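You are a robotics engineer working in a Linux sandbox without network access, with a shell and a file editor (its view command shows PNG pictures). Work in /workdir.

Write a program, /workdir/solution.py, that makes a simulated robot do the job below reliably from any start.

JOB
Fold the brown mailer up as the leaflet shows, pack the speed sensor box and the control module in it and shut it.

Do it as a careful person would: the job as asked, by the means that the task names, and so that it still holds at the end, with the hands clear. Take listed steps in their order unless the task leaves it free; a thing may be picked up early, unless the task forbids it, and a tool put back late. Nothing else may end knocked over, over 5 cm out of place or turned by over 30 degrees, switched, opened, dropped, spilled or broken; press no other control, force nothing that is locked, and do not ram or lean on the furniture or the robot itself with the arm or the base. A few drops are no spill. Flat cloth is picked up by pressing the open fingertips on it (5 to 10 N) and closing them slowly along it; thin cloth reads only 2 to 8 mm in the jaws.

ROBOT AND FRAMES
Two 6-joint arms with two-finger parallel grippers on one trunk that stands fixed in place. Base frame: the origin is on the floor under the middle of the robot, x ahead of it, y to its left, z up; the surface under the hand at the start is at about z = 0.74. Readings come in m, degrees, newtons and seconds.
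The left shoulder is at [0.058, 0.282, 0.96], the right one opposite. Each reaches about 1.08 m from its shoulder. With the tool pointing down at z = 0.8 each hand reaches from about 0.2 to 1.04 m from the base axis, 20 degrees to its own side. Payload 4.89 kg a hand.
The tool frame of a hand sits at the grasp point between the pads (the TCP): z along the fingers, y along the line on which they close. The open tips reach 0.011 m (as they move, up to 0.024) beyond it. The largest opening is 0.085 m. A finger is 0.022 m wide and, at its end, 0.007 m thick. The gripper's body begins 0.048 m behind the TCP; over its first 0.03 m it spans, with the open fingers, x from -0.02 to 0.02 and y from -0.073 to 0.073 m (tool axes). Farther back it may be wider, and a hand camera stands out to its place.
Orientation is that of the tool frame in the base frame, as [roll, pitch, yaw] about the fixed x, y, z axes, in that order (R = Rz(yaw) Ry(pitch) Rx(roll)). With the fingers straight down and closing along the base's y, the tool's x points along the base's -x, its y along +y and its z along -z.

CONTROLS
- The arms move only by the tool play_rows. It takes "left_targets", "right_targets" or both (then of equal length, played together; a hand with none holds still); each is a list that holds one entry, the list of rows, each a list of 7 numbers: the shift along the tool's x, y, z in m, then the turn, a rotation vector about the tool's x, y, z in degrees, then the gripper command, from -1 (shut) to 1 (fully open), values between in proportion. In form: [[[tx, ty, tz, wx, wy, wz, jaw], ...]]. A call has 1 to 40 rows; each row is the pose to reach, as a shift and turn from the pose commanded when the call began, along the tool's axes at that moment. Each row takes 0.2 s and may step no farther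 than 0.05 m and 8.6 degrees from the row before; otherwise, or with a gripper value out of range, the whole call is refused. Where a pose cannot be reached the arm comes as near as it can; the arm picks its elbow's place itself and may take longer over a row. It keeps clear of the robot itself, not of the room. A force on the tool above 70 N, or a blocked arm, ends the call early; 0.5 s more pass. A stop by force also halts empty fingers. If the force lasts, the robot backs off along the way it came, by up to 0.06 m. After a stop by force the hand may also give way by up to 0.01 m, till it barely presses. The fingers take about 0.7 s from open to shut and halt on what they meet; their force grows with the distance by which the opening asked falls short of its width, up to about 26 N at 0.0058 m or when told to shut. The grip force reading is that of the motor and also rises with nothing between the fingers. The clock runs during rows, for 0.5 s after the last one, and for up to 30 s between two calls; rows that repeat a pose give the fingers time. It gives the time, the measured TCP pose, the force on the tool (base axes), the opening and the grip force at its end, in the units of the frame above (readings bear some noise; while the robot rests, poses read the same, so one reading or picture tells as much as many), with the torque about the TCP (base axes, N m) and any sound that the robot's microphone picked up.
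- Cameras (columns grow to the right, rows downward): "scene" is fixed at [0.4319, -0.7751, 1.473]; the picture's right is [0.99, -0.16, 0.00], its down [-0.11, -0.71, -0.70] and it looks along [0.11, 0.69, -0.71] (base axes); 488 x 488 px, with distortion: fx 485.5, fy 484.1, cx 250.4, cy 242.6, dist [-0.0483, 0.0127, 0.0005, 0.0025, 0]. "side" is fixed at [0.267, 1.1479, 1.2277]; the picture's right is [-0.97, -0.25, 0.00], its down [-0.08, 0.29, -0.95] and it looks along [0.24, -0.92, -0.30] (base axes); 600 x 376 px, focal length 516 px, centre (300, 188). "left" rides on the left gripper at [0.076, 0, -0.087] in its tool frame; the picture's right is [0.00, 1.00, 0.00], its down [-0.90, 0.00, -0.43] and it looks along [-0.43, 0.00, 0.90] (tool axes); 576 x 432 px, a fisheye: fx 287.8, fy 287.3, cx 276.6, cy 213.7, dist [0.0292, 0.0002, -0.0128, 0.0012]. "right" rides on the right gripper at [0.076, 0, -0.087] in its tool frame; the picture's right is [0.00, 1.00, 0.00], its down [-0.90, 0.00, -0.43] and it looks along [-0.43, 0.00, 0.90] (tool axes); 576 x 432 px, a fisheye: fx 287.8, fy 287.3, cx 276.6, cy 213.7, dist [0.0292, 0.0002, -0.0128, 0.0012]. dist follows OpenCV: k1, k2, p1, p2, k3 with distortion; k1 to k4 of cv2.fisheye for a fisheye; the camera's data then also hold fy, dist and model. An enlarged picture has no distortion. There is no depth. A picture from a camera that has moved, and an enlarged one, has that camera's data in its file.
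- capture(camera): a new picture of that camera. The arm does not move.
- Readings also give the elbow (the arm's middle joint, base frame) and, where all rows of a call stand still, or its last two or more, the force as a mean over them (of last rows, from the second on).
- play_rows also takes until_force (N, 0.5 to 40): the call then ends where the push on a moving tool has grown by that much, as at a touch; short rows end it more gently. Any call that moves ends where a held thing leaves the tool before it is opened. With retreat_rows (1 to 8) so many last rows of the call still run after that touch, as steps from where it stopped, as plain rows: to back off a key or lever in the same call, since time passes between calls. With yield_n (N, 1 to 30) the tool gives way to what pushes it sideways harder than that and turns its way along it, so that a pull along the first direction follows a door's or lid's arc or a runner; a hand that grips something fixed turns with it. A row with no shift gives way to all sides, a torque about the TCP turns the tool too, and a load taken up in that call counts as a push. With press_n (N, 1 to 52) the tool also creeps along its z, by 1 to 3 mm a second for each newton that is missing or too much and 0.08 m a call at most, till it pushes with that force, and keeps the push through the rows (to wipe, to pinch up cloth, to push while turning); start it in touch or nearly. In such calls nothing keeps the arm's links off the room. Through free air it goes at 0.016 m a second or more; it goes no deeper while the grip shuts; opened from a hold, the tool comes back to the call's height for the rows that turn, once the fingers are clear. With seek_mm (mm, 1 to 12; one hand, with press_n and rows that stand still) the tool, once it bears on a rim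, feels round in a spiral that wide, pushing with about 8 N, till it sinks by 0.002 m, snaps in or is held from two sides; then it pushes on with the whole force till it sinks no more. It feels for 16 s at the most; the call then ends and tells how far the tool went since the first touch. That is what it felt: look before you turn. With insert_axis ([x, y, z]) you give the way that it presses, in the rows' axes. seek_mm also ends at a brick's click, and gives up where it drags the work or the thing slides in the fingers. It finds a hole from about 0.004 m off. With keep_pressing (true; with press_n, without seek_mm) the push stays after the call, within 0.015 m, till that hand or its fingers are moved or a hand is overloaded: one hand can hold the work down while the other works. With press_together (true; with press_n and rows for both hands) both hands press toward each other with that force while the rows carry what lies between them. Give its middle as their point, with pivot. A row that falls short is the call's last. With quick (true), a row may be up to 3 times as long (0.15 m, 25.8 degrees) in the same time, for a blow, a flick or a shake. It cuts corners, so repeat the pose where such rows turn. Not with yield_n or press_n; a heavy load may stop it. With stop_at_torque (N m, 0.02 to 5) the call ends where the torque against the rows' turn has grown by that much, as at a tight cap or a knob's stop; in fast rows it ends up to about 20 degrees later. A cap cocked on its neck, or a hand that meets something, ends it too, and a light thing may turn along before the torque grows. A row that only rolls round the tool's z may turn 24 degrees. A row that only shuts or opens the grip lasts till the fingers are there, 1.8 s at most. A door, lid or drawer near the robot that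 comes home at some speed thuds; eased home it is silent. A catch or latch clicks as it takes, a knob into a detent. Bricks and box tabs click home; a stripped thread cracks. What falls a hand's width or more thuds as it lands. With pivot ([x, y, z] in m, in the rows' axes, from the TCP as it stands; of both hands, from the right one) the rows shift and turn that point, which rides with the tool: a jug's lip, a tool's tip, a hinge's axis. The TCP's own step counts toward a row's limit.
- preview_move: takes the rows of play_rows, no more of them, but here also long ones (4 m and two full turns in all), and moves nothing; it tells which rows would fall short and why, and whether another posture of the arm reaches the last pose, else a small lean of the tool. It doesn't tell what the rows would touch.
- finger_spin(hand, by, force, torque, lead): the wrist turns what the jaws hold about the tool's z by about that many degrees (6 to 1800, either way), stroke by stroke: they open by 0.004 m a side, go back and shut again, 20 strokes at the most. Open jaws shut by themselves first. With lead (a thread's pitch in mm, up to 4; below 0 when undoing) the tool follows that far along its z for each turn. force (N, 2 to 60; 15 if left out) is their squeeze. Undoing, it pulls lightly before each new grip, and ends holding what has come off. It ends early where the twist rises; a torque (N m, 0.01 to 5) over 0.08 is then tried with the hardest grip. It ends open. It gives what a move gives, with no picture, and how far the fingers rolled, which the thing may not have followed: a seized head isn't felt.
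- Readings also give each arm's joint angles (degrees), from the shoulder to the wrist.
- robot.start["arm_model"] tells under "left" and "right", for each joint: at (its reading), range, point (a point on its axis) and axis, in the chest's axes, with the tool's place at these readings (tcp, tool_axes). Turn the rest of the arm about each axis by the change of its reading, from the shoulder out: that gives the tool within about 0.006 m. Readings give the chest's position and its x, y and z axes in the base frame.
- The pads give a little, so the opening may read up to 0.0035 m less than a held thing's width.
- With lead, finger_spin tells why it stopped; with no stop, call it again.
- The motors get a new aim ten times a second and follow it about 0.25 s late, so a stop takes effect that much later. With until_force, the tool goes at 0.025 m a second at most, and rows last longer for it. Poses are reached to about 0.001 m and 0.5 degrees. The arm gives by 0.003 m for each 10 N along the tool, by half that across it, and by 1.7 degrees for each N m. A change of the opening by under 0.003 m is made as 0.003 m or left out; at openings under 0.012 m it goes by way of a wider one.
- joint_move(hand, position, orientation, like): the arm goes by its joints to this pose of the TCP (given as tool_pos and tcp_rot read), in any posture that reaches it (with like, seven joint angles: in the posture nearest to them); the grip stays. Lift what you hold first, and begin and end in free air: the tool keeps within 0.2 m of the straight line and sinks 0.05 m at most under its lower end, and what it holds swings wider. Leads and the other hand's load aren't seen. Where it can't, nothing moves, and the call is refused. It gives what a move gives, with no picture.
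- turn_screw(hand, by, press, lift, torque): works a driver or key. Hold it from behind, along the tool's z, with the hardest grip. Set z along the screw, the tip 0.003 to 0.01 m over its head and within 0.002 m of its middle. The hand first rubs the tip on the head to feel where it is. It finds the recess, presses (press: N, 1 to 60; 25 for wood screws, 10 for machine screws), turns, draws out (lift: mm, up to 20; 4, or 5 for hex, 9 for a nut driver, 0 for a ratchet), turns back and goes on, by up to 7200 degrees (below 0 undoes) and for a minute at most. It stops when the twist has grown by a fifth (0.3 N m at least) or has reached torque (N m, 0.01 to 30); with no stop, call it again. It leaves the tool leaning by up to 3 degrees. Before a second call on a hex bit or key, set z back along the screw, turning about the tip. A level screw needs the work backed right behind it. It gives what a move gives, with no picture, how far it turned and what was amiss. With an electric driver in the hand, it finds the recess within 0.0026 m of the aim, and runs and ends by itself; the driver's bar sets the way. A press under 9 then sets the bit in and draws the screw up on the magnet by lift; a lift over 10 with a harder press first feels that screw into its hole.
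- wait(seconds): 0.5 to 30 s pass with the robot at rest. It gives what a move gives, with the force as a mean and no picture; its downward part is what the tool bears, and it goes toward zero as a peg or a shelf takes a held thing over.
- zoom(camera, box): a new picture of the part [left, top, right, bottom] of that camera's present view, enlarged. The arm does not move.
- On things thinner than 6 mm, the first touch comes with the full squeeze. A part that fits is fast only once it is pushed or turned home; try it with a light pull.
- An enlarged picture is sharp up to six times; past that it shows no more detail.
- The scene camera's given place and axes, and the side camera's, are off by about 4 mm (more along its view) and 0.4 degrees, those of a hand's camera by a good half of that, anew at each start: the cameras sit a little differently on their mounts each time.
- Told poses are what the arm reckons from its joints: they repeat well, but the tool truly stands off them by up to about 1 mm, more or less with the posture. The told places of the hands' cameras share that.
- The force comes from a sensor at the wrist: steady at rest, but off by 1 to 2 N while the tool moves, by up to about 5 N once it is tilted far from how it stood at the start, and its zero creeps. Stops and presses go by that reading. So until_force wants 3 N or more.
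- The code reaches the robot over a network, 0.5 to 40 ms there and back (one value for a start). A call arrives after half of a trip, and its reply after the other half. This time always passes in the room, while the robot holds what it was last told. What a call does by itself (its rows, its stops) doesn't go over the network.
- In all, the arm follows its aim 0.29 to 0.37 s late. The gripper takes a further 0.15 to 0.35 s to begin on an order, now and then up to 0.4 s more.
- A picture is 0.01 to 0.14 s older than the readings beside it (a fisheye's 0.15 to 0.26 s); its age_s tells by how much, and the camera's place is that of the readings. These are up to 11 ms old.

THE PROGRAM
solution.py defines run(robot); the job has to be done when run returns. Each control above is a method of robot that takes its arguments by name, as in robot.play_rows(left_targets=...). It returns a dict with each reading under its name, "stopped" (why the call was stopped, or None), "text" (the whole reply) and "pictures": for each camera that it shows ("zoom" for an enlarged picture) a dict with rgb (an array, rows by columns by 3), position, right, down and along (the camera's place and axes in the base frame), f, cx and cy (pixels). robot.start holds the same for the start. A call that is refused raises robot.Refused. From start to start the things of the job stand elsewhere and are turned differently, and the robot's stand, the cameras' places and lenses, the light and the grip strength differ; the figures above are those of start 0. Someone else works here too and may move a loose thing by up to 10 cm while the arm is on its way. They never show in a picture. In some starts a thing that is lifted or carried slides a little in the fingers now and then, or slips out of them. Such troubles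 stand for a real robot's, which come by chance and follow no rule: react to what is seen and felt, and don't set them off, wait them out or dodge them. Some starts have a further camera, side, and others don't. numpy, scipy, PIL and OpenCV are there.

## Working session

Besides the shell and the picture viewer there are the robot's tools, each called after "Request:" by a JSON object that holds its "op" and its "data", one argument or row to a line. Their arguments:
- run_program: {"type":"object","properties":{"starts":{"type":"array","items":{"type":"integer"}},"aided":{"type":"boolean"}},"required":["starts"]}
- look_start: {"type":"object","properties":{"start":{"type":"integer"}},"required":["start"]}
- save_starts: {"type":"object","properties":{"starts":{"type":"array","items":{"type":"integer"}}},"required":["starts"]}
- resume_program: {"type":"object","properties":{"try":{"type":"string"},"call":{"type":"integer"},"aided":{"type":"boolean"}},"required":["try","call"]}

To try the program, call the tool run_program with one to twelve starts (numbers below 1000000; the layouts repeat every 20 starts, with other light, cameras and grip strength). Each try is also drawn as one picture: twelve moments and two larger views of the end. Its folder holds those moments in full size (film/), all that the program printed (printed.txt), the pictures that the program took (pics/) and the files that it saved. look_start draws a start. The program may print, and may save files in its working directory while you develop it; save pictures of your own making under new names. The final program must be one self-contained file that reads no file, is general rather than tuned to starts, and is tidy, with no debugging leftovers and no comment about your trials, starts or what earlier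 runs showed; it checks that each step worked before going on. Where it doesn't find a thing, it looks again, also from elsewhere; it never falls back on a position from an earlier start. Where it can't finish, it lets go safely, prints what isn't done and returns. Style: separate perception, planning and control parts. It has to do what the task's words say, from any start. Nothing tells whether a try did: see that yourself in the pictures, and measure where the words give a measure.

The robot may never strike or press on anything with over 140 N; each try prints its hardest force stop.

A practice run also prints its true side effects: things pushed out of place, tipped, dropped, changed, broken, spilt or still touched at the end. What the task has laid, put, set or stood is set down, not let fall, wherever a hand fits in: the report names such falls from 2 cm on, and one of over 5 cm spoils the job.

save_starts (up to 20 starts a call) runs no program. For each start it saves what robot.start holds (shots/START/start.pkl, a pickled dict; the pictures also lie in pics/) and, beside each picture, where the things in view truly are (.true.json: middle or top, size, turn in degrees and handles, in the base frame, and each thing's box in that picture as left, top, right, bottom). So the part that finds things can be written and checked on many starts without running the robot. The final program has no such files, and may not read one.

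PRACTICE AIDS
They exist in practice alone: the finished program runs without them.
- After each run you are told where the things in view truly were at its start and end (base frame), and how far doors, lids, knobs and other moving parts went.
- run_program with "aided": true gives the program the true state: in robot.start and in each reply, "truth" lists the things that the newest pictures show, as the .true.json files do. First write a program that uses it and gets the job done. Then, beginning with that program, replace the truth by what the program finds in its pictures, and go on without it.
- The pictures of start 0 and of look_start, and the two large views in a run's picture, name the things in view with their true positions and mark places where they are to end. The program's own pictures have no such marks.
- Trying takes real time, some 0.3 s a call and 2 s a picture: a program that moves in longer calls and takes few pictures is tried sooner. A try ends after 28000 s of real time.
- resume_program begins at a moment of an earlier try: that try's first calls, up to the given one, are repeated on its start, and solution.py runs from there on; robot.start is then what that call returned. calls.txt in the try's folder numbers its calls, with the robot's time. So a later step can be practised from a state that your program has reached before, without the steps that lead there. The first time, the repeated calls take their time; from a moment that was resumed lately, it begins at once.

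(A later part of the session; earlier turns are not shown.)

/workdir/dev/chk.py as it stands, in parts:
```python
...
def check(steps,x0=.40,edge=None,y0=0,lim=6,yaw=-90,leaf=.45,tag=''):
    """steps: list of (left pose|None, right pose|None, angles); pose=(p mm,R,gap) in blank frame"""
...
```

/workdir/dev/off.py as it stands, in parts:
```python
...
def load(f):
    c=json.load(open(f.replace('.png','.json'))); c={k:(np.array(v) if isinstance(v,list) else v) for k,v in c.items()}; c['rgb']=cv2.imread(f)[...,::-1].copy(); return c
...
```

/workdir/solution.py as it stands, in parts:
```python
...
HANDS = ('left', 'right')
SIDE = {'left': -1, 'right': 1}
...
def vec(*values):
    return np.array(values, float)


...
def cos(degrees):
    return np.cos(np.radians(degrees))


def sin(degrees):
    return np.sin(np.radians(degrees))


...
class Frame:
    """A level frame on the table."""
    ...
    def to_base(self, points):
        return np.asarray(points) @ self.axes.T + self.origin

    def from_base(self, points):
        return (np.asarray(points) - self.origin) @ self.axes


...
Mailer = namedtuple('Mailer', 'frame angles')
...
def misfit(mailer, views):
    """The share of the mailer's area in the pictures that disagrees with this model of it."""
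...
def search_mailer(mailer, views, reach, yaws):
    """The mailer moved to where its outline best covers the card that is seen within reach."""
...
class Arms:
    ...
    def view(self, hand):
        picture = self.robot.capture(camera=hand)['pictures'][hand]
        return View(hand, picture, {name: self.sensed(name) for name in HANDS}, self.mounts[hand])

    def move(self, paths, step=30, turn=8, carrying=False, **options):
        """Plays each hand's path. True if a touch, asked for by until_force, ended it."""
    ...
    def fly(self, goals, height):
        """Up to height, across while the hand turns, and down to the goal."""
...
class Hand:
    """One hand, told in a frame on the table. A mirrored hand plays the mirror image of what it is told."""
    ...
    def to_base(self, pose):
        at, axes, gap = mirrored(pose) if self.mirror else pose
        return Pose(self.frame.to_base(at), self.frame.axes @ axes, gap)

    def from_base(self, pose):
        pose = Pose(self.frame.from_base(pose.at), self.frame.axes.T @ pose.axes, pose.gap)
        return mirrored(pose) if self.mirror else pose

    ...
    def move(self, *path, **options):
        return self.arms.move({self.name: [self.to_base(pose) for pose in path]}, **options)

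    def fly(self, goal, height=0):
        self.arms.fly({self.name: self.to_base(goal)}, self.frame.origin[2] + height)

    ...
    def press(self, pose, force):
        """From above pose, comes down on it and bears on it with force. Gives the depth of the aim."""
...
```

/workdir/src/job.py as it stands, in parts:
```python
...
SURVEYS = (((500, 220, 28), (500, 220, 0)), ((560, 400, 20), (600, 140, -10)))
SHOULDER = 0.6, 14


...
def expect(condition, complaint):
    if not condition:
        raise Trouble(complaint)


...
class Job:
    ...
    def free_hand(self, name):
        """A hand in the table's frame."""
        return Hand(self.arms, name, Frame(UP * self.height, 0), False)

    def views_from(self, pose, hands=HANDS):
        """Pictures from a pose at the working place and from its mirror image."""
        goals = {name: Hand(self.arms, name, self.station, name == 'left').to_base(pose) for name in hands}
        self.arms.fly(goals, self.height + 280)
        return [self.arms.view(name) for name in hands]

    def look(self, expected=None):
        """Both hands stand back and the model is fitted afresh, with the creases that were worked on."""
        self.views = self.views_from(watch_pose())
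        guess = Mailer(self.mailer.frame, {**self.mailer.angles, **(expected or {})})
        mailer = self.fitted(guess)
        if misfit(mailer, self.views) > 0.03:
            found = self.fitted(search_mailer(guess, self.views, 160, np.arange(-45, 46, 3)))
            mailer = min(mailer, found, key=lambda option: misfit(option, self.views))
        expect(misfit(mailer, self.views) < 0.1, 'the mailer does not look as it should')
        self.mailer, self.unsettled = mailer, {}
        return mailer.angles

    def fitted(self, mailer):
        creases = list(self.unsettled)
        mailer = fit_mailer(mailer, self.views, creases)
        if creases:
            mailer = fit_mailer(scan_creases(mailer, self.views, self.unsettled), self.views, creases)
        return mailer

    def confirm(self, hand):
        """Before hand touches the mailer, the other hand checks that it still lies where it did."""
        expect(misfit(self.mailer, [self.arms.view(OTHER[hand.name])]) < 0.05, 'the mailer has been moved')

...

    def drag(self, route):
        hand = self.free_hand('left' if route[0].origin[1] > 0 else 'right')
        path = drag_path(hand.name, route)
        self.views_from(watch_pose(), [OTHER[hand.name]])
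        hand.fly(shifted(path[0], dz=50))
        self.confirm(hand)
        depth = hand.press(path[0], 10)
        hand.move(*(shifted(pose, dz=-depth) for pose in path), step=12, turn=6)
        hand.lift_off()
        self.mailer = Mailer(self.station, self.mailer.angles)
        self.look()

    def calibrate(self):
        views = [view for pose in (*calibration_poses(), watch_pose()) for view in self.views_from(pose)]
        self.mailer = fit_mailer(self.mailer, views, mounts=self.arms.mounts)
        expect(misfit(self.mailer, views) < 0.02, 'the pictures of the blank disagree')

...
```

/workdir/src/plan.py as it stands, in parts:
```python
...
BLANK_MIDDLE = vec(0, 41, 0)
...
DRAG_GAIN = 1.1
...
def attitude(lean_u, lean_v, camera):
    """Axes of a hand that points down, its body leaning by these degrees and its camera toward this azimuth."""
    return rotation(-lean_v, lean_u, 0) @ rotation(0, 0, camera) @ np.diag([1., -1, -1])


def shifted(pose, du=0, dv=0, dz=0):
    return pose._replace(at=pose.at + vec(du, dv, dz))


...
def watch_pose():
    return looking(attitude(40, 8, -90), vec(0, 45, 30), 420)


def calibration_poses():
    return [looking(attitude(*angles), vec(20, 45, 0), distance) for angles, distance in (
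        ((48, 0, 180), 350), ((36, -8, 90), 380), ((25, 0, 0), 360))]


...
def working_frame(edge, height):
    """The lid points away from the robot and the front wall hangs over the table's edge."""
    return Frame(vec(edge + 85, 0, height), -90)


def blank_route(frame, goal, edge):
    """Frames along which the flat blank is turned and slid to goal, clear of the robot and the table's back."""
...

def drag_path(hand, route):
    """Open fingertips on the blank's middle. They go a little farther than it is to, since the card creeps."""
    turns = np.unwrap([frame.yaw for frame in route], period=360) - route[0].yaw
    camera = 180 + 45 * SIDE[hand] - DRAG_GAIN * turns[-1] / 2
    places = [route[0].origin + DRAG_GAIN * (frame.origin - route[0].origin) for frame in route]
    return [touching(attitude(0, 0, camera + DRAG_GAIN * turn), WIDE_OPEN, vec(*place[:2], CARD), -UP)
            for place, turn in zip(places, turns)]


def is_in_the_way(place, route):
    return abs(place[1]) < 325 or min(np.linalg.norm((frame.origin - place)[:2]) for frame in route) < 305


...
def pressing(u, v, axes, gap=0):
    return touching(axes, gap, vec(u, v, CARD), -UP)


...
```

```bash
        hand.move(shifted(on_back(first), 60, 40, 10), on_back(first))
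        self.unsettled = {'back': (40, 120), 'lid': (-20, 40), 'tuck': (10, 70), 'front': (70, 100),
                          'left back ear': (-60, 10), 'right back ear': (-60, 10)}
        hand.move(*map(on_back, np.r_[steps(first, 88, 4), steps(90, 108, 2), steps(112, 150, 4)]))
        self.over_fold(hand, 'back', on_back)
        hand.move(shifted(hand.aim, dv=70, dz=10))
        holder.lift_off()
        angle = self.look({'back': 88, 'left back ear': -29, 'right back ear': -29})['back']
        expect(angle > 80, f'the back wall rests at {angle:.0f} degrees')

    def fold_ears(self, side):
        holder, hand = self.pinch_front(OTHER[side]), self.hand(side)
        names = [f'{side} back ear', f'{side} front ear']
        self.unsettled = {'back': (60, 100), 'front': (70, 100), **{name: (-40, 100) for name in names}}
        for wall, last, entry in (('back', 165, (40, 10, 40)), ('front', 160, (0, -10, 40))):
            path = ear_path(wall, last)
            hand.fly(shifted(path[0][1], *entry), 190)
            hand.move(*(pose for _, pose in path), step=15)
            hand.move(*(pose for angle, pose in path[::-1] if angle > 62))
            hand.move(backed(hand.aim, 70))
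        self.let_go(holder)
        angles = self.look({'back': 78, **dict.fromkeys(names, 82)})
        expect(min(angles[name] for name in names) > 55, 'an ear still stands out')

    def stand_back_wall(self):
        holder, hand = self.pinch_front('right'), self.hand('left')
        first = self.mailer.angles['back'] - 15
        hand.fly(shifted(behind_lid(first), du=150))
        self.unsettled = {'back': (60, 100), 'lid': (-20, 40)}
        hand.move(*map(behind_lid, steps(first, 98, 5)))
        hand.move(behind_lid(78), shifted(behind_lid(78), du=150))
        self.let_go(holder)
        expect(self.look({'back': 90})['back'] > 83, 'the back wall leans outward')

    def lock_side(self, side):
        holder, hand = self.pinch_front(OTHER[side]), self.hand(side)
        path, clicks = side_path(), self.arms.clicks
        hand.fly(shifted(path[0], du=20, dz=40))
        hand.move(shifted(path[0], du=15, dz=6), step=15)
        hand.move(path[0], step=5)
        self.unsettled = {f'{side} outer': (0, 95), f'{side} top': (0, 100), f'{side} inner': (10, 110), 'back': (70, 100)}
        hand.move(*path, step=15)
        hand.move(on_ridge(28, 15, 82), on_ridge(38, 13, 70), step=8, turn=5)
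        hand.move(on_ridge(38, 13, 54), step=3)
        hand.close()
        hand.move(on_ridge(38, 0, 46), step=2)
        for height in steps(44, 38, 2):
            if self.arms.clicks > clicks or hand.force[2] > 52:
                break
            hand.move(on_ridge(38, 0, height), step=2)
        hand.move(on_ridge(38, 0, 62), step=4)
        hand.release(30)
        hand.move(backed(hand.aim, 90))
        self.let_go(holder)
        locked = {name: angle for name, angle in TRAY.items() if name.startswith(side)}
        expect(self.look(locked)[f'{side} outer'] > 82, 'the side wall sprang open')

    def bend_lid_back(self):
        holder, hand = self.pinch_front('left'), self.hand('right')
        first = self.mailer.angles['lid'] + 9
        hand.fly(shifted(before_lid(first), du=110, dz=20))
        self.unsettled = {'lid': (-70, 20), 'tuck': (10, 70)}
        hand.move(*map(before_lid, steps(first, -86, 6)))
        hand.move(*map(before_lid, steps(-80, -25, 8)))
        hand.move(shifted(hand.aim, du=110, dz=20))
        self.let_go(holder)
        expect(self.look({'lid': -41})['lid'] < -25, 'the lid is still over the box')

    def fold_lid_flaps(self):
        lid = self.mailer.angles['lid']
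        left, right, path = self.hand('left'), self.hand('right'), wing_path(lid)
        left.fly(backed(across_lid(lid, 44), 100))
        self.confirm(left)
        right.fly(backed(path[0][1], 70))
        left.move(across_lid(lid, 44), step=15)
        expect(1 < left.close() < 12, 'the lid is not between the fingers')
        self.unsettled = {'lid': (-70, 0), 'tuck': (20, 100), 'left wing': (0, 130), 'right wing': (0, 130)}
        self.squeeze_wing(right, lid, path)
        left.release(44)
        left.move(backed(left.aim, 85), backed(path[0][1], 60))
        self.squeeze_wing(left, lid, path)
        self.leave_wing(right, path)
        right.fly(backed(on_tuck(lid, 5), 40), 220)
        right.move(*(on_tuck(lid, angle) for angle in np.r_[steps(5, 122, 7), steps(115, 40, 10)]))
        right.move(shifted(right.aim, du=100, dz=30))
        self.leave_wing(left, path)
        angles = self.look({'tuck': 59, 'left wing': 103, 'right wing': 103})
        expect(min(angles['left wing'], angles['right wing']) > 88 and angles['tuck'] > 45, 'a flap of the lid sprang back')

    @staticmethod
    def squeeze_wing(hand, lid, path):
        hand.move(path[0][1], step=20)
        hand.move(*(pose for _, pose in path))
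        hand.move(across_lid(lid, 6, 1.5), across_lid(lid, 0, 1.5), step=4)

    @staticmethod
    def leave_wing(hand, path):
        hand.release(path[-1][1].gap)
        hand.move(*(pose for angle, pose in path[::-1] if angle > 70))
        hand.move(backed(hand.aim, 80))

    def shut(self):
        holder, hand = self.hold('left', hold_on_side_wall(), 20), self.hand('right')
        path = shut_path(self.mailer.angles['lid'] - 17)
        hand.fly(shifted(path[0], dz=70))
        hand.move(path[0], step=20)
        self.unsettled = {'lid': (-40, 95), 'tuck': (40, 110)}
        hand.move(*path[1:16])
        hand.move(*path[16:], step=12, turn=4)
        hand.move(shifted(path[-1], dz=-4), step=2)
        hand.move(shifted(path[-1], dz=70), step=10)
        holder.lift_off()
        angles = self.look({'lid': 91, 'tuck': 88})
        expect(angles['lid'] > 85 and angles['tuck'] > 78, 'the lid is not shut')

    # ---- The whole

    def attempt(self, what, how, *arguments):
        """Does a step; after trouble the hands draw back, look again and try it anew."""
        for tries in range(3):
            try:
                if tries:
                    self.retreat()
                    if self.mailer:
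                        self.look()
                return how(*arguments)
            except Trouble as trouble:
                print(f'Trouble while trying to {what}: {trouble}.')
        raise Unfinished

    def run(self):
        remaining = self.steps()
        try:
            while remaining:
                self.attempt(*remaining[0])
                remaining.pop(0)
            print('The mailer is folded, packed and shut.')
        except Unfinished:
            try:
                self.retreat()
            except Trouble as trouble:
                print(f'The hands could not draw back fully: {trouble}.')
            print('Not done: ' + '; '.join(what for what, *_ in remaining) + '.')


def run(robot):
    Job(robot).run()
E
python3 - <<'E'
s=open('/workdir/src/see.py').read()
a=s.index('def find_item('); b=s.index('def is_bare_table')
s=s[:a]+'''def match_item(item, view, near, reach, allowed=None):
    """The score and the frame of the middle of an item's top, sought around near and at its height."""
    layer = (view.colour - 1) * (view.seen * (view.evidence < 0))[..., None]

    def match(centre, span, cell, yaws, mask=None):
        plan = view.from_above(layer, centre, span, cell)
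        if mask:
            plan *= mask(plan_points(centre, span, cell))[..., None]
        plan += np.random.default_rng(0).normal(0, 0.03, plan.shape).astype(np.float32)
        return best_match(plan, centre, cell, item_pattern(item, cell), yaws, cv2.TM_CCOEFF_NORMED)

    _, frame = match(near, reach + 65, 3, range(0, 360, 10), allowed)
    _, frame = match(frame.origin, 85, 1, frame.yaw + np.r_[steps(-8, 8, 2), steps(172, 188, 2)])
    return match(frame.origin, 70, 1, frame.yaw + steps(-1.5, 1.5, 0.6))


def find_item(item, views, near, reach, allowed=None):
    """The frame of an item's top, or None if no view shows it."""
    score, frame = max((match_item(item, view, near, reach, allowed) for view in views), key=lambda match: match[0])
    return frame if score > 0.65 else None


def find_item_on_table(item, views, edge, height):
    return find_item(item, views, vec(edge + 200, 0, height + item.height), 560,
                     lambda points: (points[..., 0] > edge) & (points[..., 0] < edge + 440))


'''+s[b:]
s=s.replace('''        ticks = np.arange(-round(reach / cell), round(reach / cell) + 1) * cell
        x, y = np.meshgrid(ticks, ticks)
        return sample(layer, self.project(centre + np.stack([x, y, 0 * x], -1)))

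''','''        return sample(layer, self.project(plan_points(centre, reach, cell)))


def plan_points(centre, reach, cell):
    ticks = np.arange(-round(reach / cell), round(reach / cell) + 1) * cell
    x, y = np.meshgrid(ticks, ticks)
    return centre + np.stack([x, y, 0 * x], -1)

''')
open('/workdir/src/see.py','w').write(s)
E
cat > dbg.py <<'E'


# ---- dev only
import pickle, time
np.set_printoptions(precision=1,suppress=True,linewidth=200)
TRUTH={}; LOG=[]; NAMES={'tuck flap':'tuck','left wall top':'left top','right wall top':'right top','left lid wing':'left wing','right lid wing':'right wing'}
def short(n): return n.replace('left ','L').replace('right ','R').replace('front ear','fe').replace('back ear','be')
class Spy:
    def __init__(s,robot): s.r=robot; s.start=robot.start; s.Refused=robot.Refused; s.n=0; s.maxf=0; s.trail=[]
    def __getattr__(s,k):
        def call(**a):
            r=getattr(s.r,k)(**a); s.n+=1
            for t in r.get('truth') or []:
                n=t['name'].replace('brown mailer ',''); n=NAMES.get(n,n); TRUTH[n[:-5] if n.endswith(' wall') else n]=dict(t,n=s.n)
            if k=='play_rows':
                extra=[l for l in r['text'].split('\n') if not l.startswith(('t: ','left','right','chest'))]
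                if extra: print(f'   [{s.n}] NOTE',' '.join(extra)[:160])
                s.t=r['t']; s.maxf=max(s.maxf,*(np.linalg.norm(r[h+'_wrist_force']) for h in HANDS))
                s.trail.append((s.n,r['t'],{h:(r[h+'_tool_pos'],r[h+'_tcp_rot'],r[h+'_gripper_width'],r[h+'_wrist_force']) for h in HANDS}))
            return r
        return call
def true_frame(n0):
    P=[];Q=[]
    for k,q in(('brown mailer',(0,0)),('left outer',(-88,0)),('right outer',(88,0)),('back',(0,51.5)),('front',(0,-51.5))):
        if k in TRUTH and TRUTH[k]['n']>n0: P.append(TRUTH[k].get('pivot',TRUTH[k]['centre'])[:2]); Q.append(q)
    if len(P)<2: return None
    P=1000*np.array(P)@[1,1j]; Q=np.array(Q)@[1,1j]; r=((P-P.mean())*np.conj(Q-Q.mean())).sum(); r/=abs(r); o=P.mean()-r*Q.mean()
    return Frame([o.real,o.imag,740],np.degrees(np.angle(r)))
class DJob(Job):
    def report(s,tag,names=()):
        spy=s.arms.robot; f=s.mailer.frame; t=true_frame(spy.n-2); o=f'  [{spy.n}] {tag} at {s.station.from_base(f.origin)[:2]} {wrapped(f.yaw+90):.1f} mis {misfit(s.mailer,s.views):.3f}'
        if t: o+=f' err {t.from_base(f.origin)[:2]} {wrapped(f.yaw-t.yaw):.1f}'
        for n in PANELS:
            tr=TRUTH.get(n,{}); fresh=tr.get('n',-9)>spy.n-2; a=s.mailer.angles.get(n,0)
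            if n in names or (fresh and abs(tr.get('now',a)-a)>5): o+=f" {short(n)}={a:.0f}"+(f"/{tr['now']:.0f}" if fresh else '')+('' if n in names else '!')
        print(o)
    def look(s,expected=None):
        names=list(s.unsettled); pre=dict(mailer=(s.mailer.frame.origin,s.mailer.frame.yaw,dict(s.mailer.angles)),expected=expected,unsettled=dict(s.unsettled),mounts={h:m.copy() for h,m in s.arms.mounts.items()})
        try: return super().look(expected)
        finally:
            s.report('look',names); LOG.append(dict(pre,n=s.arms.robot.n,truth=dict(TRUTH),poses={h:tuple(s.arms.sensed(h)) for h in HANDS}))
    def confirm(s,hand):
        v=s.arms.view(OTHER[hand.name]); m=misfit(s.mailer,[v])
        if m>.015: print(f'  [{s.arms.robot.n}] confirm {m:.3f}')
        expect(m<0.05,'the mailer has been moved')
    def over_fold(s,hand,name,pose_at):
        super().over_fold(hand,name,pose_at); print('  bent',s.bent[name])
    def survey(s):
        super().survey(); s.report(f'edge {s.edge}')
    def calibrate(s):
        super().calibrate(); s.views=[s.arms.view(h) for h in HANDS]; s.report('cal '+' '.join(str(m*[1,1,1,10,10,10]) for m in s.arms.mounts.values()))
    def steps(s):
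        return super().steps()[FIRST:LAST]
    def attempt(s,what,how,*a):
        spy=s.arms.robot; spy.maxf=0; k=[x[0] for x in Job.steps(s)].index(what)
        st=dict(k=k,n=spy.n,edge=s.edge,height=s.height,mailer=s.mailer and (s.mailer.frame.origin.tolist(),float(s.mailer.frame.yaw),{a:float(b) for a,b in s.mailer.angles.items()}),
                places={i.name:p and (p.origin.tolist(),float(p.yaw)) for i,p in s.places.items()},packed=[i.name for i in s.packed],mounts={h:m.tolist() for h,m in s.arms.mounts.items()},
                aims={h:(p.at.tolist(),p.axes.tolist(),float(p.gap)) for h,p in s.arms.aims.items()})
        STATES[k]=st
        try: return super().attempt(what,how,*a)
        finally:
            print(f'{k} {what[:22]} t={getattr(spy,"t",0):.0f} F={spy.maxf:.0f}'); pickle.dump(dict(states=STATES,log=LOG,trail=spy.trail),open('dbg.pkl','wb'))
STATES={}
def run(robot):
    spy=Spy(robot); j=DJob(spy); st=RESUME
    if st:
        spy.n=st['n']; j.edge=st['edge']; j.height=st['height']; j.station=working_frame(j.edge,j.height); j.mailer=Mailer(Frame(*st['mailer'][:2]),st['mailer'][2])
        by={i.name:i for i in ITEMS}; j.places={by[n]:p and Frame(*p) for n,p in st['places'].items()}; j.packed=[by[n] for n in st['packed']]
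        for h in HANDS: j.arms.mounts[h][:]=st['mounts'][h]; j.arms.aims[h]=Pose(np.array(st['aims'][h][0]),np.array(st['aims'][h][1]),st['aims'][h][2])
    j.run()
E
cd /workdir && cat > m.py <<'E'
#!/usr/bin/env python3
"""./m.py [final | LAST | RUN STEP [LAST]]  -> solution.py"""
import sys,glob,pickle,py_compile,os
os.chdir('/workdir'); a=sys.argv[1:]
s=''.join(open(f'src/{f}.py').read() for f in('head','see','plan','ctrl','job'))
if a!=['final']:
    st=None; first=0; last=None
    if len(a)==1: last=int(a[0])
    if len(a)>=2:
        d=glob.glob(f'runs/{int(a[0]):03d}_*')[0]; first=int(a[1]); st=pickle.load(open(d+'/dbg.pkl','rb'))['states'][first]; last=int(a[2]) if len(a)>2 else None
        print('resume',d.split('/')[1],'call',st['n'])
    s+=open('src/dbg.py').read()+f'FIRST,LAST,RESUME={first},{last},{st!r}\n'
    if os.path.exists('src/extra.py'): s+=open('src/extra.py').read()
open('solution.py','w').write(s); py_compile.compile('solution.py',doraise=True)
E
chmod +x m.py && ./m.py && cat > dev/t3.py <<'E'
from chk import *
import importlib.util
sp=importlib.util.spec_from_file_location('S','/workdir/solution.py'); S=importlib.util.module_from_spec(sp); sp.loader.exec_module(S)
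exec(open('/workdir/dev/plan.py').read())
def same(a,b,t):
    e=max(np.abs(a[0]-b[0]).max(),np.abs(a[1]-b[1]).max()*100,abs(a[2]-b[2]))
    if e>.3: print('DIFF',t,round(e,2))
for o,n in((hold_on_lid(),S.HOLD_ON_LID),(hold_on_outer(),S.HOLD_ON_FAR_WALL),(hold_for_lift(),S.HOLD_FOR_LIFT),(hold_on_base(),S.HOLD_ON_BASE),(hold_on_flap(),S.HOLD_ON_SIDE_FLAP),(hold_on_front(36),S.pinch_on_front()),(hold_on_side(),S.hold_on_side_wall())): same(o,S.mirrored(n),'hold')
for a in(0,30,60,100,140,170): same(on_front(a),S.on_front(a),'front'); same(on_back(a),S.on_back(a),'back'); same(on_lid(a),S.behind_lid(a),'lid'); same(under_lid(-a/2),S.before_lid(-a/2),'ul'); same(on_tuck(-41,a),S.on_tuck(-41,a),'tuck'); same(pry('Rtop',60,-27,-90,a),S.on_flap_edge('inner',a,4.7),'pry')
for (o,_),(_,n) in zip(lift_lid_path(108),S.lid_lift_path(108)): same(o,n,'lift')
for b,w,l in((1,'back',165),(0,'front',160)):
    for (o,_),(_,n) in zip(ear_path(b),S.ear_path(w,l)): same(o,n,'ear')
for (o,_),n in zip(side_path(),S.side_path()): same(o,n,'side')
for (o,_),(_,n) in zip(wing_path(-41),S.wing_path(-41)): same(o,n,'wing')
for (o,_),n in zip(shut_path(),S.shut_path(-58)): same(o,n,'shut')
for x0 in(.345,.545):
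    check([(S.mirrored(p),p,{}) for p in(S.watch_pose(),*S.calibration_poses())],x0,lim=40)
print([p.at.round() for p in(S.watch_pose(),*S.calibration_poses())])
for P in S.SURVEYS:
    for p in P:
        for h in S.HANDS:
            q=S.survey_pose(h,*p); print(ik(h,q.at/1000+[0,0,.74],q.axes,q0(h))[0].round(),end=' ')
        print(q.at.round())
E
cd dev && python3 t3.py
```

```text
 x0 0.345 
   joints left [-22. -36. 120.  94.  47. -17.] [ 12.  -7. 147. 121.  66. 283.]
   joints right [-22. -36. 120.  94.  47. -17.] [ 12.  -7. 147. 121.  66. 283.]
 x0 0.545 
   joints left [-14.   1.  90.  94.  44. -13.] [  8.  20. 125. 131.  65. 279.]
   joints right [-14.   1.  90.  94.  44. -13.] [  8.  20. 125. 131.  65. 279.]
[array([210., 105., 277.]), array([231.,  45., 153.]), array([189., -16., 228.]), array([110.,  45., 255.])]
[ 6. 18. 87. 78. 87.  6.] [ 6. 18. 87. 78. 87.  6.] [ 526. -220.  258.]
[  7.   8.  99. 107.  90.   7.] [  7.   8.  99. 107.  90.   7.] [ 576. -220.  283.]
[-11.  19.  86.  85.  94. -10.] [-11.  19.  86.  85.  94. -10.] [ 602. -400.  262.]
[ 14.  22.  82. 114.  92.  13.] [ 14.  22.  82. 114.  92.  13.] [ 690. -140.  298.]
```

```bash
cd /workdir && sed -i 's/((48, 0, 180), 350), ((36, -8, 90), 380), ((25, 0, 0), 360))\]/((48, 0, 180), 350), ((25, 0, 0), 360), ((36, -8, 90), 380))]/' src/plan.py && ./m.py 3
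```

```text
(no output)
```

Request:
{"op": "run_program", "data": {
  "starts": [1,3,11],
  "aided": true
}}

```text
start 1: the program ran to its end; ended at 95 s after 51 calls; force stops 0; side effects: none; picture: runs/036_start1/film.png
truly, at the start (base frame, m): brown mailer middle [0.597, 0.066, 0.741], turned 69.0 degrees; speed sensor box middle [0.629, 0.432, 0.749], turned 139.0 degrees; brown mailer inside top [0.594, 0.067, 0.743], turned 69.0 degrees; control module middle [0.696, -0.218, 0.749], turned -72.0 degrees; brown mailer left inner wall middle [0.532, -0.106, 0.741], turned to -0.0 degrees (shut 90.0, open 0.0); brown mailer left wall top middle [0.543, -0.076, 0.741], turned to -0.0 degrees (shut 90.0, open 0.0); brown mailer left outer wall middle [0.555, -0.045, 0.741], turned to -0.0 degrees (shut 90.0, open 0.0); brown mailer left front ear middle [0.634, -0.063, 0.741], turned to -0.0 degrees (shut 90.0, open 0.0); brown mailer left back ear middle [0.484, -0.006, 0.741], turned to 0.0 degrees (shut 90.0, open 0.0); brown mailer right inner wall middle [0.663, 0.238, 0.741], turned to -0.0 degrees (shut 90.0, open 0.0); brown mailer left lid wing middle [0.411, 0.031, 0.741], turned to 0.0 degrees (shut 90.0, open 0.0); brown mailer front wall middle [0.673, 0.037, 0.741], turned to 0.0 degrees (shut 90.0, open 0.0); brown mailer right wall top middle [0.651, 0.208, 0.741], turned to -0.0 degrees (shut 90.0, open 0.0); brown mailer back wall middle [0.521, 0.095, 0.741], turned to -0.0 degrees (shut 90.0, open 0.0); brown mailer right outer wall middle [0.639, 0.177, 0.741], turned to -0.0 degrees (shut 90.0, open 0.0); brown mailer right back ear middle [0.561, 0.195, 0.741], turned to 0.0 degrees (shut 90.0, open 0.0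)
truly, at the end (base frame, m): brown mailer middle [0.586, -0.055, 0.742], turned 8.0 degrees; speed sensor box middle [0.629, 0.432, 0.749], turned 139.0 degrees; brown mailer inside top [0.586, -0.051, 0.743], turned 8.0 degrees; control module middle [0.552, -0.397, 0.749], turned -74.0 degrees; brown mailer tuck flap middle [0.554, 0.181, 0.741], turned to -0.0 degrees (shut 90.0, open 0.0); brown mailer front wall middle [0.597, -0.135, 0.742], turned to 0.0 degrees (shut 90.0, open 0.0); brown mailer lid middle [0.564, 0.105, 0.741], turned to 0.0 degrees (shut 90.0, open 0.0); brown mailer right lid wing middle [0.662, 0.119, 0.742], turned to 0.0 degrees (shut 90.0, open 0.0); brown mailer left front ear middle [0.491, -0.149, 0.742], turned to 0.0 degrees (shut 90.0, open 0.0); brown mailer right front ear middle [0.703, -0.12, 0.742], turned to 0.0 degrees (shut 90.0, open 0.0); brown mailer left lid wing middle [0.466, 0.092, 0.742], turned to 0.0 degrees (shut 90.0, open 0.0); brown mailer back wall middle [0.575, 0.026, 0.742], turned to -0.0 degrees (shut 90.0, open 0.0); brown mailer right back ear middle [0.682, 0.039, 0.742], turned to 0.0 degrees (shut 90.0, open 0.0); brown mailer left outer wall middle [0.469, -0.071, 0.742], turned to 0.0 degrees (shut 90.0, open 0.0); brown mailer right outer wall middle [0.704, -0.039, 0.742], turned to 0.0 degrees (shut 90.0, open 0.0); brown mailer left wall top middle [0.436, -0.075, 0.742], turned to -0.0 degrees (shut 90.0, open 0.0)
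truly, parts that move: brown mailer left inner wall turns from 90 (shut) to 0 (open) degrees: -0 at the start, -0 to -0 on the way, -0 at the end; brown mailer left wall top turns from 90 (shut) to 0 (open) degrees: -0 at the start, -0 to -0 on the way, -0 at the end; brown mailer left outer wall turns from 90 (shut) to 0 (open) degrees: -0 at the start, -0 to -0 on the way, 0 at the end; brown mailer left front ear turns from 90 (shut) to 0 (open) degrees: -0 at the start, -0 to -0 on the way, 0 at the end; brown mailer left back ear turns from 90 (shut) to 0 (open) degrees: 0 at the start, 0 to 0 on the way, 0 at the end; brown mailer right inner wall turns from 90 (shut) to 0 (open) degrees: -0 at the start, -0 to -0 on the way, -0 at the end; brown mailer left lid wing turns from 90 (shut) to 0 (open) degrees: 0 at the start, 0 to 0 on the way, 0 at the end; brown mailer front wall turns from 90 (shut) to 0 (open) degrees: 0 at the start, 0 to 0 on the way, 0 at the end
  [6] edge 409.0 at [-65.8 100.9] 159.4 mis 0.002 err [-0.7  2.3] 0.3
0 find the mailer and th t=5 F=1
   [13] NOTE stopped in row 5 (right hand): the held thing left the tool; the commanded pose is now the measured one
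Trouble while trying to lay the blank straight at the table's edge: the move was stopped: stopped in row 5 (right hand): the held thing left the tool; the commanded pose is now the measured one.
  [19] look at [-66.2 100.4] 159.5 mis 0.003 err [-0.5  2.9] 0.3
  [48] look at [0. 0.] 0.0 mis 0.321 err [-83.9  67. ] -97.8
Trouble while trying to lay the blank straight at the table's edge: the mailer does not look as it should.
  [51] look at [0. 0.] 0.0 mis 0.321 err [-83.9  67. ] -97.8
Trouble while trying to lay the blank straight at the table's edge: the mailer does not look as it should.
1 lay the blank straight t=94 F=11
Not done: lay the blank straight at the table's edge; measure the cameras against the blank.

start 3: the program ran to its end; ended at 351 s after 233 calls; force stops 0; side effects: none; picture: runs/036_start3/film.png
truly, at the start (base frame, m): brown mailer middle [0.479, -0.133, 0.741], turned -9.0 degrees; speed sensor box middle [0.424, 0.299, 0.749], turned 138.0 degrees; brown mailer inside top [0.479, -0.129, 0.743], turned -9.0 degrees; control module middle [0.499, -0.314, 0.749], turned 153.0 degrees; brown mailer tuck flap middle [0.517, 0.101, 0.741], turned to -0.0 degrees (shut 90.0, open 0.0); brown mailer lid middle [0.504, 0.026, 0.741], turned to -0.0 degrees (shut 90.0, open 0.0); brown mailer right lid wing middle [0.602, 0.01, 0.741], turned to 0.0 degrees (shut 90.0, open 0.0); brown mailer left lid wing middle [0.407, 0.042, 0.741], turned to 0.0 degrees (shut 90.0, open 0.0); brown mailer back wall middle [0.492, -0.053, 0.741], turned to -0.0 degrees (shut 90.0, open 0.0); brown mailer right back ear middle [0.598, -0.071, 0.741], turned to 0.0 degrees (shut 90.0, open 0.0); brown mailer left back ear middle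 [0.385, -0.037, 0.741], turned to 0.0 degrees (shut 90.0, open 0.0); brown mailer right front ear middle [0.572, -0.23, 0.741], turned to -0.0 degrees (shut 90.0, open 0.0); crew four box middle [0.99, -0.5, 0.82], turned -82.0 degrees; brown mailer front wall middle [0.466, -0.214, 0.741], turned to 0.0 degrees (shut 90.0, open 0.0); brown mailer right inner wall middle [0.661, -0.163, 0.741], turned to -0.0 degrees (shut 90.0, open 0.0); brown mailer right wall top middle [0.629, -0.158, 0.741], turned to -0.0 degrees (shut 90.0, open 0.0)
truly, at the end (base frame, m): brown mailer middle [0.388, -0.021, 0.742], turned -67.0 degrees; speed sensor box middle [0.45, 0.384, 0.749], turned 138.0 degrees; brown mailer inside top [0.392, -0.019, 0.743], turned -67.0 degrees; control module middle [0.398, -0.41, 0.749], turned 154.0 degrees; brown mailer right inner wall middle [0.461, -0.19, 0.742], turned to -0.0 degrees (shut 90.0, open 0.0); brown mailer left lid wing middle [0.498, 0.134, 0.742], turned to 0.0 degrees (shut 90.0, open 0.0); brown mailer right wall top middle [0.448, -0.16, 0.742], turned to 0.0 degrees (shut 90.0, open 0.0); brown mailer right outer wall middle [0.435, -0.13, 0.742], turned to 0.0 degrees (shut 90.0, open 0.0); brown mailer right back ear middle [0.504, -0.088, 0.742], turned to 0.0 degrees (shut 90.0, open 0.0); brown mailer left back ear middle [0.419, 0.11, 0.742], turned to 0.0 degrees (shut 90.0, open 0.0); brown mailer right front ear middle [0.357, -0.151, 0.742], turned to 0.0 degrees (shut 90.0, open 0.0); brown mailer lid middle [0.537, 0.043, 0.742], turned to 0.0 degrees (shut 90.0, open 0.0); brown mailer tuck flap middle [0.607, 0.073, 0.742], turned to -0.0 degrees (shut 90.0, open 0.0); brown mailer right lid wing middle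 [0.576, -0.048, 0.742], turned to 0.0 degrees (shut 90.0, open 0.0); brown mailer left wall top middle [0.328, 0.119, 0.742], turned to -0.0 degrees (shut 90.0, open 0.0); brown mailer left inner wall middle [0.315, 0.149, 0.742], turned to -0.0 degrees (shut 90.0, open 0.0)
truly, parts that move: brown mailer tuck flap turns from 90 (shut) to 0 (open) degrees: -0 at the start, -0 to -0 on the way, -0 at the end; brown mailer lid turns from 90 (shut) to 0 (open) degrees: -0 at the start, -0 to -0 on the way, 0 at the end; brown mailer right lid wing turns from 90 (shut) to 0 (open) degrees: 0 at the start, 0 to 0 on the way, 0 at the end; brown mailer left lid wing turns from 90 (shut) to 0 (open) degrees: 0 at the start, 0 to 0 on the way, 0 at the end; brown mailer back wall turns from 90 (shut) to 0 (open) degrees: -0 at the start, -0 to -0 on the way, 0 at the end; brown mailer right back ear turns from 90 (shut) to 0 (open) degrees: 0 at the start, 0 to 0 on the way, 0 at the end; brown mailer left back ear turns from 90 (shut) to 0 (open) degrees: 0 at the start, 0 to 0 on the way, 0 at the end; brown mailer right front ear turns from 90 (shut) to 0 (open) degrees: -0 at the start, -0 to -0 on the way, 0 at the end
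  [6] edge 309.0 at [133.5  82. ] 80.9 mis 0.005 err [-2.9 -0.7] 0.0
0 find the mailer and th t=5 F=2
Trouble while trying to lay the blank straight at the table's edge: the speed sensor box is not in the fingers.
  [17] look at [133.1  82.2] 80.7 mis 0.004 err [-2.8 -0.4] -0.2
  [57] look at [57.4 -2.3] 54.7 mis 0.003 err [-2.3 -0.9] 0.1
  [71] look at [51.4 -4.5] 51.5 mis 0.003 err [-2.4 -1.1] 0.1
  [84] look at [45.4 -6.3] 47.5 mis 0.003 err [-2.3 -1.1] 0.2
  [98] look at [39.5 -6. ] 43.2 mis 0.003 err [-2.2 -1.3] 0.1
  [111] look at [34.1 -5.5] 39.3 mis 0.002 err [-1.8 -1.2] 0.1
  [125] look at [33.  -6.9] 37.5 mis 0.002 err [-1.9 -1.1] 0.0
Trouble while trying to lay the blank straight at the table's edge: the blank does not come to its place.
  [128] look at [32.8 -7.1] 37.5 mis 0.002 err [-2.1 -1.1] 0.0
  [141] look at [29.5 -7.1] 34.3 mis 0.003 err [-1.8 -1.7] 0.1
  [155] look at [28.  -7.7] 32.5 mis 0.003 err [-2.  -1.5] -0.1
  [168] look at [24.5 -6.6] 29.6 mis 0.003 err [-1.8 -2. ] 0.4
  [181] look at [24.2 -7.5] 28.7 mis 0.003 err [-1.6 -1.7] 0.1
  [194] look at [23.7 -7.6] 27.8 mis 0.003 err [-1.5 -1.9] -0.1
  [207] look at [22.2 -7.3] 26.5 mis 0.003 err [-2.  -1.7] -0.4
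  [220] look at [20.9 -6.9] 24.8 mis 0.003 err [-1.4 -1.6] 0.3
  [233] look at [19.1 -8.2] 23.4 mis 0.002 err [-2.7 -1.3] 0.0
Trouble while trying to lay the blank straight at the table's edge: the blank does not come to its place.
1 lay the blank straight t=351 F=12
Not done: lay the blank straight at the table's edge; measure the cameras against the blank.

start 11: the program ran to its end; ended at 63 s after 38 calls; force stops 0; side effects: none; picture: runs/036_start11/film.png
truly, at the start (base frame, m): brown mailer middle [0.4, 0.029, 0.741], turned 143.0 degrees; speed sensor box middle [0.449, 0.4, 0.749], turned 177.0 degrees; brown mailer inside top [0.398, 0.026, 0.743], turned 143.0 degrees; control module middle [0.39, -0.314, 0.749], turned -175.0 degrees; brown mailer right front ear middle [0.362, 0.157, 0.741], turned to -0.0 degrees (shut 90.0, open 0.0); brown mailer front wall middle [0.449, 0.094, 0.741], turned to 0.0 degrees (shut 90.0, open 0.0); brown mailer left inner wall middle [0.548, -0.081, 0.741], turned to -0.0 degrees (shut 90.0, open 0.0); brown mailer left wall top middle [0.522, -0.062, 0.741], turned to -0.0 degrees (shut 90.0, open 0.0); brown mailer left outer wall middle [0.495, -0.042, 0.741], turned to -0.0 degrees (shut 90.0, open 0.0); brown mailer left front ear middle [0.534, 0.029, 0.741], turned to -0.0 degrees (shut 90.0, open 0.0); leaflet middle [0.808, 0.071, 0.873], turned -77.0 degrees; brown mailer left back ear middle [0.439, -0.099, 0.741], turned to 0.0 degrees (shut 90.0, open 0.0); brown mailer right outer wall middle [0.305, 0.1, 0.741], turned to -0.0 degrees (shut 90.0, open 0.0); brown mailer left lid wing middle [0.383, -0.16, 0.741], turned to 0.0 degrees (shut 90.0, open 0.0); brown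 mailer right wall top middle [0.279, 0.12, 0.741], turned to -0.0 degrees (shut 90.0, open 0.0); brown mailer right inner wall middle [0.253, 0.139, 0.741], turned to -0.0 degrees (shut 90.0, open 0.0)
truly, at the end (base frame, m): brown mailer middle [0.396, 0.037, 0.742], turned 158.0 degrees; speed sensor box middle [0.449, 0.4, 0.749], turned 177.0 degrees; brown mailer inside top [0.394, 0.033, 0.743], turned 158.0 degrees; control module middle [0.486, -0.385, 0.749], turned -175.0 degrees; brown mailer left lid wing middle [0.426, -0.15, 0.742], turned to 0.0 degrees (shut 90.0, open 0.0); brown mailer front wall middle [0.427, 0.112, 0.742], turned to 0.0 degrees (shut 90.0, open 0.0); brown mailer left back ear middle [0.465, -0.078, 0.742], turned to 0.0 degrees (shut 90.0, open 0.0); brown mailer right front ear middle [0.327, 0.152, 0.742], turned to 0.0 degrees (shut 90.0, open 0.0); brown mailer tuck flap middle [0.305, -0.183, 0.742], turned to -0.0 degrees (shut 90.0, open 0.0); brown mailer lid middle [0.334, -0.112, 0.742], turned to 0.0 degrees (shut 90.0, open 0.0); brown mailer left front ear middle [0.526, 0.07, 0.742], turned to 0.0 degrees (shut 90.0, open 0.0); brown mailer back wall middle [0.365, -0.039, 0.742], turned to -0.0 degrees (shut 90.0, open 0.0); brown mailer left wall top middle [0.536, -0.021, 0.742], turned to -0.0 degrees (shut 90.0, open 0.0); brown mailer left outer wall middle [0.506, -0.009, 0.742], turned to 0.0 degrees (shut 90.0, open 0.0); brown mailer left inner wall middle [0.566, -0.034, 0.742], turned to -0.0 degrees (shut 90.0, open 0.0); brown mailer right outer wall middle [0.287, 0.082, 0.742], turned to 0.1 degrees (shut 90.0, open 0.0)
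truly, parts that move: brown mailer right front ear turns from 90 (shut) to 0 (open) degrees: -0 at the start, -0 to -0 on the way, 0 at the end; brown mailer front wall turns from 90 (shut) to 0 (open) degrees: 0 at the start, 0 to 0 on the way, 0 at the end; brown mailer left inner wall turns from 90 (shut) to 0 (open) degrees: -0 at the start, -0 to -0 on the way, -0 at the end; brown mailer left wall top turns from 90 (shut) to 0 (open) degrees: -0 at the start, -0 to -0 on the way, -0 at the end; brown mailer left outer wall turns from 90 (shut) to 0 (open) degrees: -0 at the start, -0 to -0 on the way, 0 at the end; brown mailer left front ear turns from 90 (shut) to 0 (open) degrees: -0 at the start, -0 to -0 on the way, 0 at the end; brown mailer left back ear turns from 90 (shut) to 0 (open) degrees: 0 at the start, 0 to 0 on the way, 0 at the end; brown mailer right outer wall turns from 90 (shut) to 0 (open) degrees: -0 at the start, -0 to 0.1 on the way, 0.1 at the end
  [6] edge 265.0 at [-27.7  50.6] -126.8 mis 0.004 err [-1.   0.9] 0.1
0 find the mailer and th t=4 F=2
  [32] look at [0. 0.] 0.0 mis 0.216 err [28.6 51.4] 112.4
Trouble while trying to lay the blank straight at the table's edge: the mailer does not look as it should.
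  [35] look at [0. 0.] 0.0 mis 0.216 err [28.6 51.4] 112.4
Trouble while trying to lay the blank straight at the table's edge: the mailer does not look as it should.
  [38] look at [0. 0.] 0.0 mis 0.216 err [28.6 51.4] 112.4
Trouble while trying to lay the blank straight at the table's edge: the mailer does not look as it should.
1 lay the blank straight t=63 F=10
Not done: lay the blank straight at the table's edge; measure the cameras against the blank.
```

```bash
cd /workdir && cat > dev/trail.py <<'E'
import pickle,sys,glob,numpy as np
np.set_printoptions(precision=1,suppress=True,linewidth=200)
d=pickle.load(open(glob.glob(f'/workdir/runs/{int(sys.argv[1]):03d}_*')[0]+'/dbg.pkl','rb')); a,b=int(sys.argv[2]),int(sys.argv[3]); hs=sys.argv[4:] or ['left','right']
for n,t,H in d['trail']:
    if a<=n<=b: print(n,round(t,1),*[f"| {h[0]} {np.array(H[h][0])*1000-[0,0,740]} w={H[h][2]*1000:.1f} F={np.array(H[h][3])}" for h in hs])
E
ls runs | tail -3; cat > dev/trail.py <<'E'
import pickle,sys,glob,numpy as np
np.set_printoptions(precision=1,suppress=True,linewidth=200)
d=pickle.load(open(f'/workdir/runs/{int(sys.argv[1]):03d}_start{sys.argv[2]}/dbg.pkl','rb')); a,b=int(sys.argv[3]),int(sys.argv[4]); hs=sys.argv[5:] or ['left','right']
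for n,t,H in d['trail']:
    if a<=n<=b: print(n,round(t,1),*[f"| {h[0]} {np.array(H[h][0])*1000-[0,0,740]} w={H[h][2]*1000:.1f} F={np.array(H[h][3])}" for h in hs])
E
python3 dev/trail.py 36 1 7 30 right; python3 dev/trail.py 36 3 7 24 left; ls runs/036_start1/pics runs/036_start3/pics | grep png | head -40 | tr '\n' ' '
```

```text
036_start1
036_start11
036_start3
7 18.2 | r [ 693.5 -220.6  136.9] w=85.3 F=[ 0.  -0.4  0.6]
9 19.7 | r [ 693.5 -205.5   61.4] w=76.7 F=[ 0.1 -0.8  0. ]
10 21.8 | r [ 693.6 -205.2   26.6] w=76.7 F=[ 0.2 -0.9  0.1]
11 24.5 | r [ 693.5 -205.2   26.6] w=49.9 F=[-0.1 -0.5  0.3]
12 25.6 | r [ 693.5 -205.    38.5] w=49.9 F=[ 0.9 -0.8 -1.5]
13 27.1 | r [ 638.6 -273.6   39.7] w=43.9 F=[2.1 0.9 3. ]
14 28.5 | r [ 638.5 -273.7   39.7] w=55.9 F=[1.  0.  0.2]
15 30.0 | r [ 638.1 -273.7   59.5] w=55.9 F=[ 0.5 -0.6 -0.9]
16 31.4 | r [ 637.7 -273.6  139.9] w=55.9 F=[-0.1 -0.9 -0.6]
17 36.5 | r [ 598.6 -209.7  276.7] w=85.3 F=[0.7 0.  0. ]
20 41.7 | r [ 693.1 -205.6  136.3] w=85.3 F=[ 0.7 -0.1  0.7]
22 43.8 | r [ 650.5 -275.4  136.8] w=85.3 F=[ 1.2  0.3 -0.2]
24 45.2 | r [ 646.2 -260.5   61.8] w=75.9 F=[1.  0.1 0.3]
25 47.3 | r [ 646.2 -260.8   26.6] w=75.9 F=[ 0.2 -0.1  0.7]
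26 49.6 | r [ 646.  -260.8   26.6] w=49.9 F=[ 0.  -0.3  1. ]
27 50.7 | r [ 646.3 -260.8   38.5] w=49.9 F=[ 0.2 -0.3 -1.5]
28 53.0 | r [ 548.4 -384.6   38.7] w=49.9 F=[ 1.1 -0.1 -0.7]
29 54.2 | r [ 548.5 -384.5   26.6] w=49.9 F=[ 1.  -0.2 -0.6]
30 55.7 | r [ 548.5 -384.5   26.6] w=76.4 F=[0.8 0.2 0.2]
7 16.1 | l [422.  299.5 137.7] w=85.2 F=[-0.5 -0.2 -0.2]
9 17.6 | l [421.3 300.8  62.8] w=72.5 F=[ 0.  -0.4  0.3]
10 19.8 | l [421.7 300.8  28. ] w=72.5 F=[-0.1 -0.6  0. ]
11 21.2 | l [421.7 300.8  28. ] w=41.5 F=[ 0.2 -0.7  0.1]
12 22.7 | l [421.7 300.8  28. ] w=53.5 F=[ 0.  -0.7  0.4]
13 24.2 | l [421.6 300.7  47.7] w=53.5 F=[ 0.2 -0.5 -0.8]
14 25.7 | l [421.8 300.6 128. ] w=53.5 F=[-0.5 -0.1 -0.4]
15 29.2 | l [497.9 209.6 276.6] w=85.2 F=[ 0.9  0.6 -3.1]
18 32.8 | l [421.8 300.2 136.9] w=85.2 F=[-0.5 -0.2  0. ]
20 34.8 | l [364.8 248.6 136.9] w=85.2 F=[0.1 0.  0.3]
22 36.2 | l [366.9 248.8  61.9] w=72.5 F=[ 0.1 -0.7  0.1]
23 38.3 | l [366.8 248.6  26.9] w=72.5 F=[ 0.3 -0.3 -0.2]
24 40.0 | l [366.8 248.6  27.1] w=45.1 F=[ 0.3  0.  -0.1]
000_left.png 000_right.png 000_scene.png 000_side.png 002_left.png 003_right.png 006_left.png 007_right.png 010_right.png 023_left.png 024_right.png 027_right.png 029_right.png 040_right.png 044_right.png 047_right.png 060_left.png 061_right.png 063_left.png 064_right.png 000_left.png 000_right.png 000_scene.png 000_side.png 002_left.png 003_right.png 005_left.png 006_right.png 009_left.png 019_left.png 020_right.png 022_left.png 025_left.png 036_left.png 040_right.png 051_right.png 055_left.png 057_left.png 069_left.png 070_right.png 
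```

```bash
cd /workdir && python3 - <<'E'
import re
def sub(f,a,b,new):
    s=open(f).read(); i=s.index(a); j=s.index(b,i); open(f,'w').write(s[:i]+new+s[j:])
sub('src/plan.py','def drag_path','def is_in_the_way','''def drag_paths(route, edge):
    """One stroke along the route, with a hand on each side of the blank's middle, and the frame that it ends at.

    The hands go a little farther than the blank is to, since the card creeps under them.
    """
    turns = DRAG_GAIN * (np.unwrap([frame.yaw for frame in route], period=360) - route[0].yaw)
    places = [route[0].origin + DRAG_GAIN * (frame.origin - route[0].origin) for frame in route]
    for count in range(len(route), 1, -1):
        bearings = 90 - turns[count - 1] / 2 + turns[:count]
        points = {hand: np.array([place[:2] - SIDE[hand] * 100 * vec(cos(bearing), sin(bearing))
                                  for place, bearing in zip(places, bearings)]) for hand in HANDS}
        if abs(turns[count - 1]) <= 104 and min(own[:, 0].min() for own in points.values()) > edge + 20:
            break
    paths = {hand: [pressing(*point, attitude(0, -SIDE[hand] * 22, 180)) for point in points[hand]] for hand in HANDS}
    return paths, Frame(route[count - 1].to_base(-BLANK_MIDDLE), route[count - 1].yaw)


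''')
sub('src/job.py','    def drag(self, route)','    def calibrate','''    def drag(self, route):
        paths, end = drag_paths(route, self.edge)
        self.views_from(watch_pose())
        for name in HANDS:
            hand = self.free_hand(name)
            hand.fly(shifted(paths[name][0], dz=50))
            if name == HANDS[0]:
                self.confirm(hand)
            depth = hand.press(paths[name][0], 10)
            paths[name] = [hand.to_base(shifted(pose, dz=-depth)) for pose in paths[name]]
        self.arms.move(paths, step=15)
        self.arms.move({name: [shifted(path[-1], dz=height) for height in (4, 8, 12, 40)] for name, path in paths.items()})
        self.mailer = Mailer(end, self.mailer.angles)
        self.look()

''')
sub('src/job.py','''        if misfit(mailer, self.views) > 0.03:''','''        expect(misfit(mailer, self.views) < 0.1''','''        for reach, yaws in ((160, np.arange(-45, 46, 3)), (260, np.arange(0, 360, 4))):
            if misfit(mailer, self.views) > 0.03:
                found = self.fitted(search_mailer(guess, self.views, reach, yaws))
                mailer = min(mailer, found, key=lambda option: misfit(option, self.views))
''')
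s=open('src/job.py').read().replace("SHOULDER = 0.6, 14\n","")
s=s.replace("        self.views_from(watch_pose())\n        for name in HANDS:\n            hand = self.free_hand(name)\n            hand.fly","        self.stand(watch_pose())\n        for name in HANDS:\n            hand = self.free_hand(name)\n            hand.fly")
open('src/job.py','w').write(s)
sub('src/job.py','    def views_from','    def look','''    def stand(self, pose):
        """The hands go to a pose at the working place and to its mirror image."""
        self.arms.fly({name: Hand(self.arms, name, self.station, name == 'left').to_base(pose) for name in HANDS},
                      self.height + 270)

    def views_from(self, pose):
        self.stand(pose)
        return [self.arms.view(name) for name in HANDS]

''')
E
./m.py && cat > dev/t3.py <<'E'
from chk import *
import importlib.util
sp=importlib.util.spec_from_file_location('S','/workdir/solution.py'); S=importlib.util.module_from_spec(sp); sp.loader.exec_module(S)
for edge,x,y,yaw in((265,400,29,143),(265,375,-100,90),(460,712,92,36),(460,712,-130,-170),(309,479,-133,-9)):
    G=S.working_frame(edge,740); f=S.Frame([x,y,740],yaw)
    for k in range(3):
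        P,f=S.drag_paths(S.blank_route(f,G,edge),edge)
        loc=lambda p:(G.from_base(p.at+[0,0,740]),G.axes.T@p.axes,0)
        print(edge,f.origin.round(),round(f.yaw),P['left'][0].at.round(),P['left'][-1].at.round())
        check([(loc(a),loc(b),{n:170 for n in('front','back','Router','Louter')}) for a,b in zip(P['left'],P['right'])],G.origin[0]/1000,lim=25,leaf=.42) if k<2 else 0
        if abs(f.yaw+90)<1: break
E
cd dev && python3 t3.py | sed -E 's/ [lr]\.[a-z+-]+\|(base|front|back|lid|tuck|[LR][a-z]+|table):[-0-9]+@[0-9]+//g'
```

```text
265 [354.  22. 740.] -125 [453.  63.  28.] [311.  66.  28.]
 x0 0.35
265 [350.  -0. 740.] -90 [420.  97.  28.] [359.  98.  28.]
 x0 0.35
265 [ 411. -103.  740.] 38 [286.  -9.  28.] [439.  23.  28.]
 x0 0.35
265 [356. -43. 740.] -55 [308.  -5.  28.] [468.  52.  28.]
 x0 0.35
265 [350.   0. 740.] -90 [357.  78.  28.] [424. 100.  28.]
460 [580.  11. 740.] -56 [611. 192.  28.] [683.  92.  28.]
 x0 0.545
460 [545.   0. 740.] -90 [581. 132.  28.] [616.  94.  28.]
 x0 0.545
460 [545.  -0. 740.] -90 [789. -95.  28.] [503.  92.  28.]
 x0 0.545
309 [394.  -0. 740.] -90 [415. -18.  28.] [500.  84.  28.]
 x0 0.394
```

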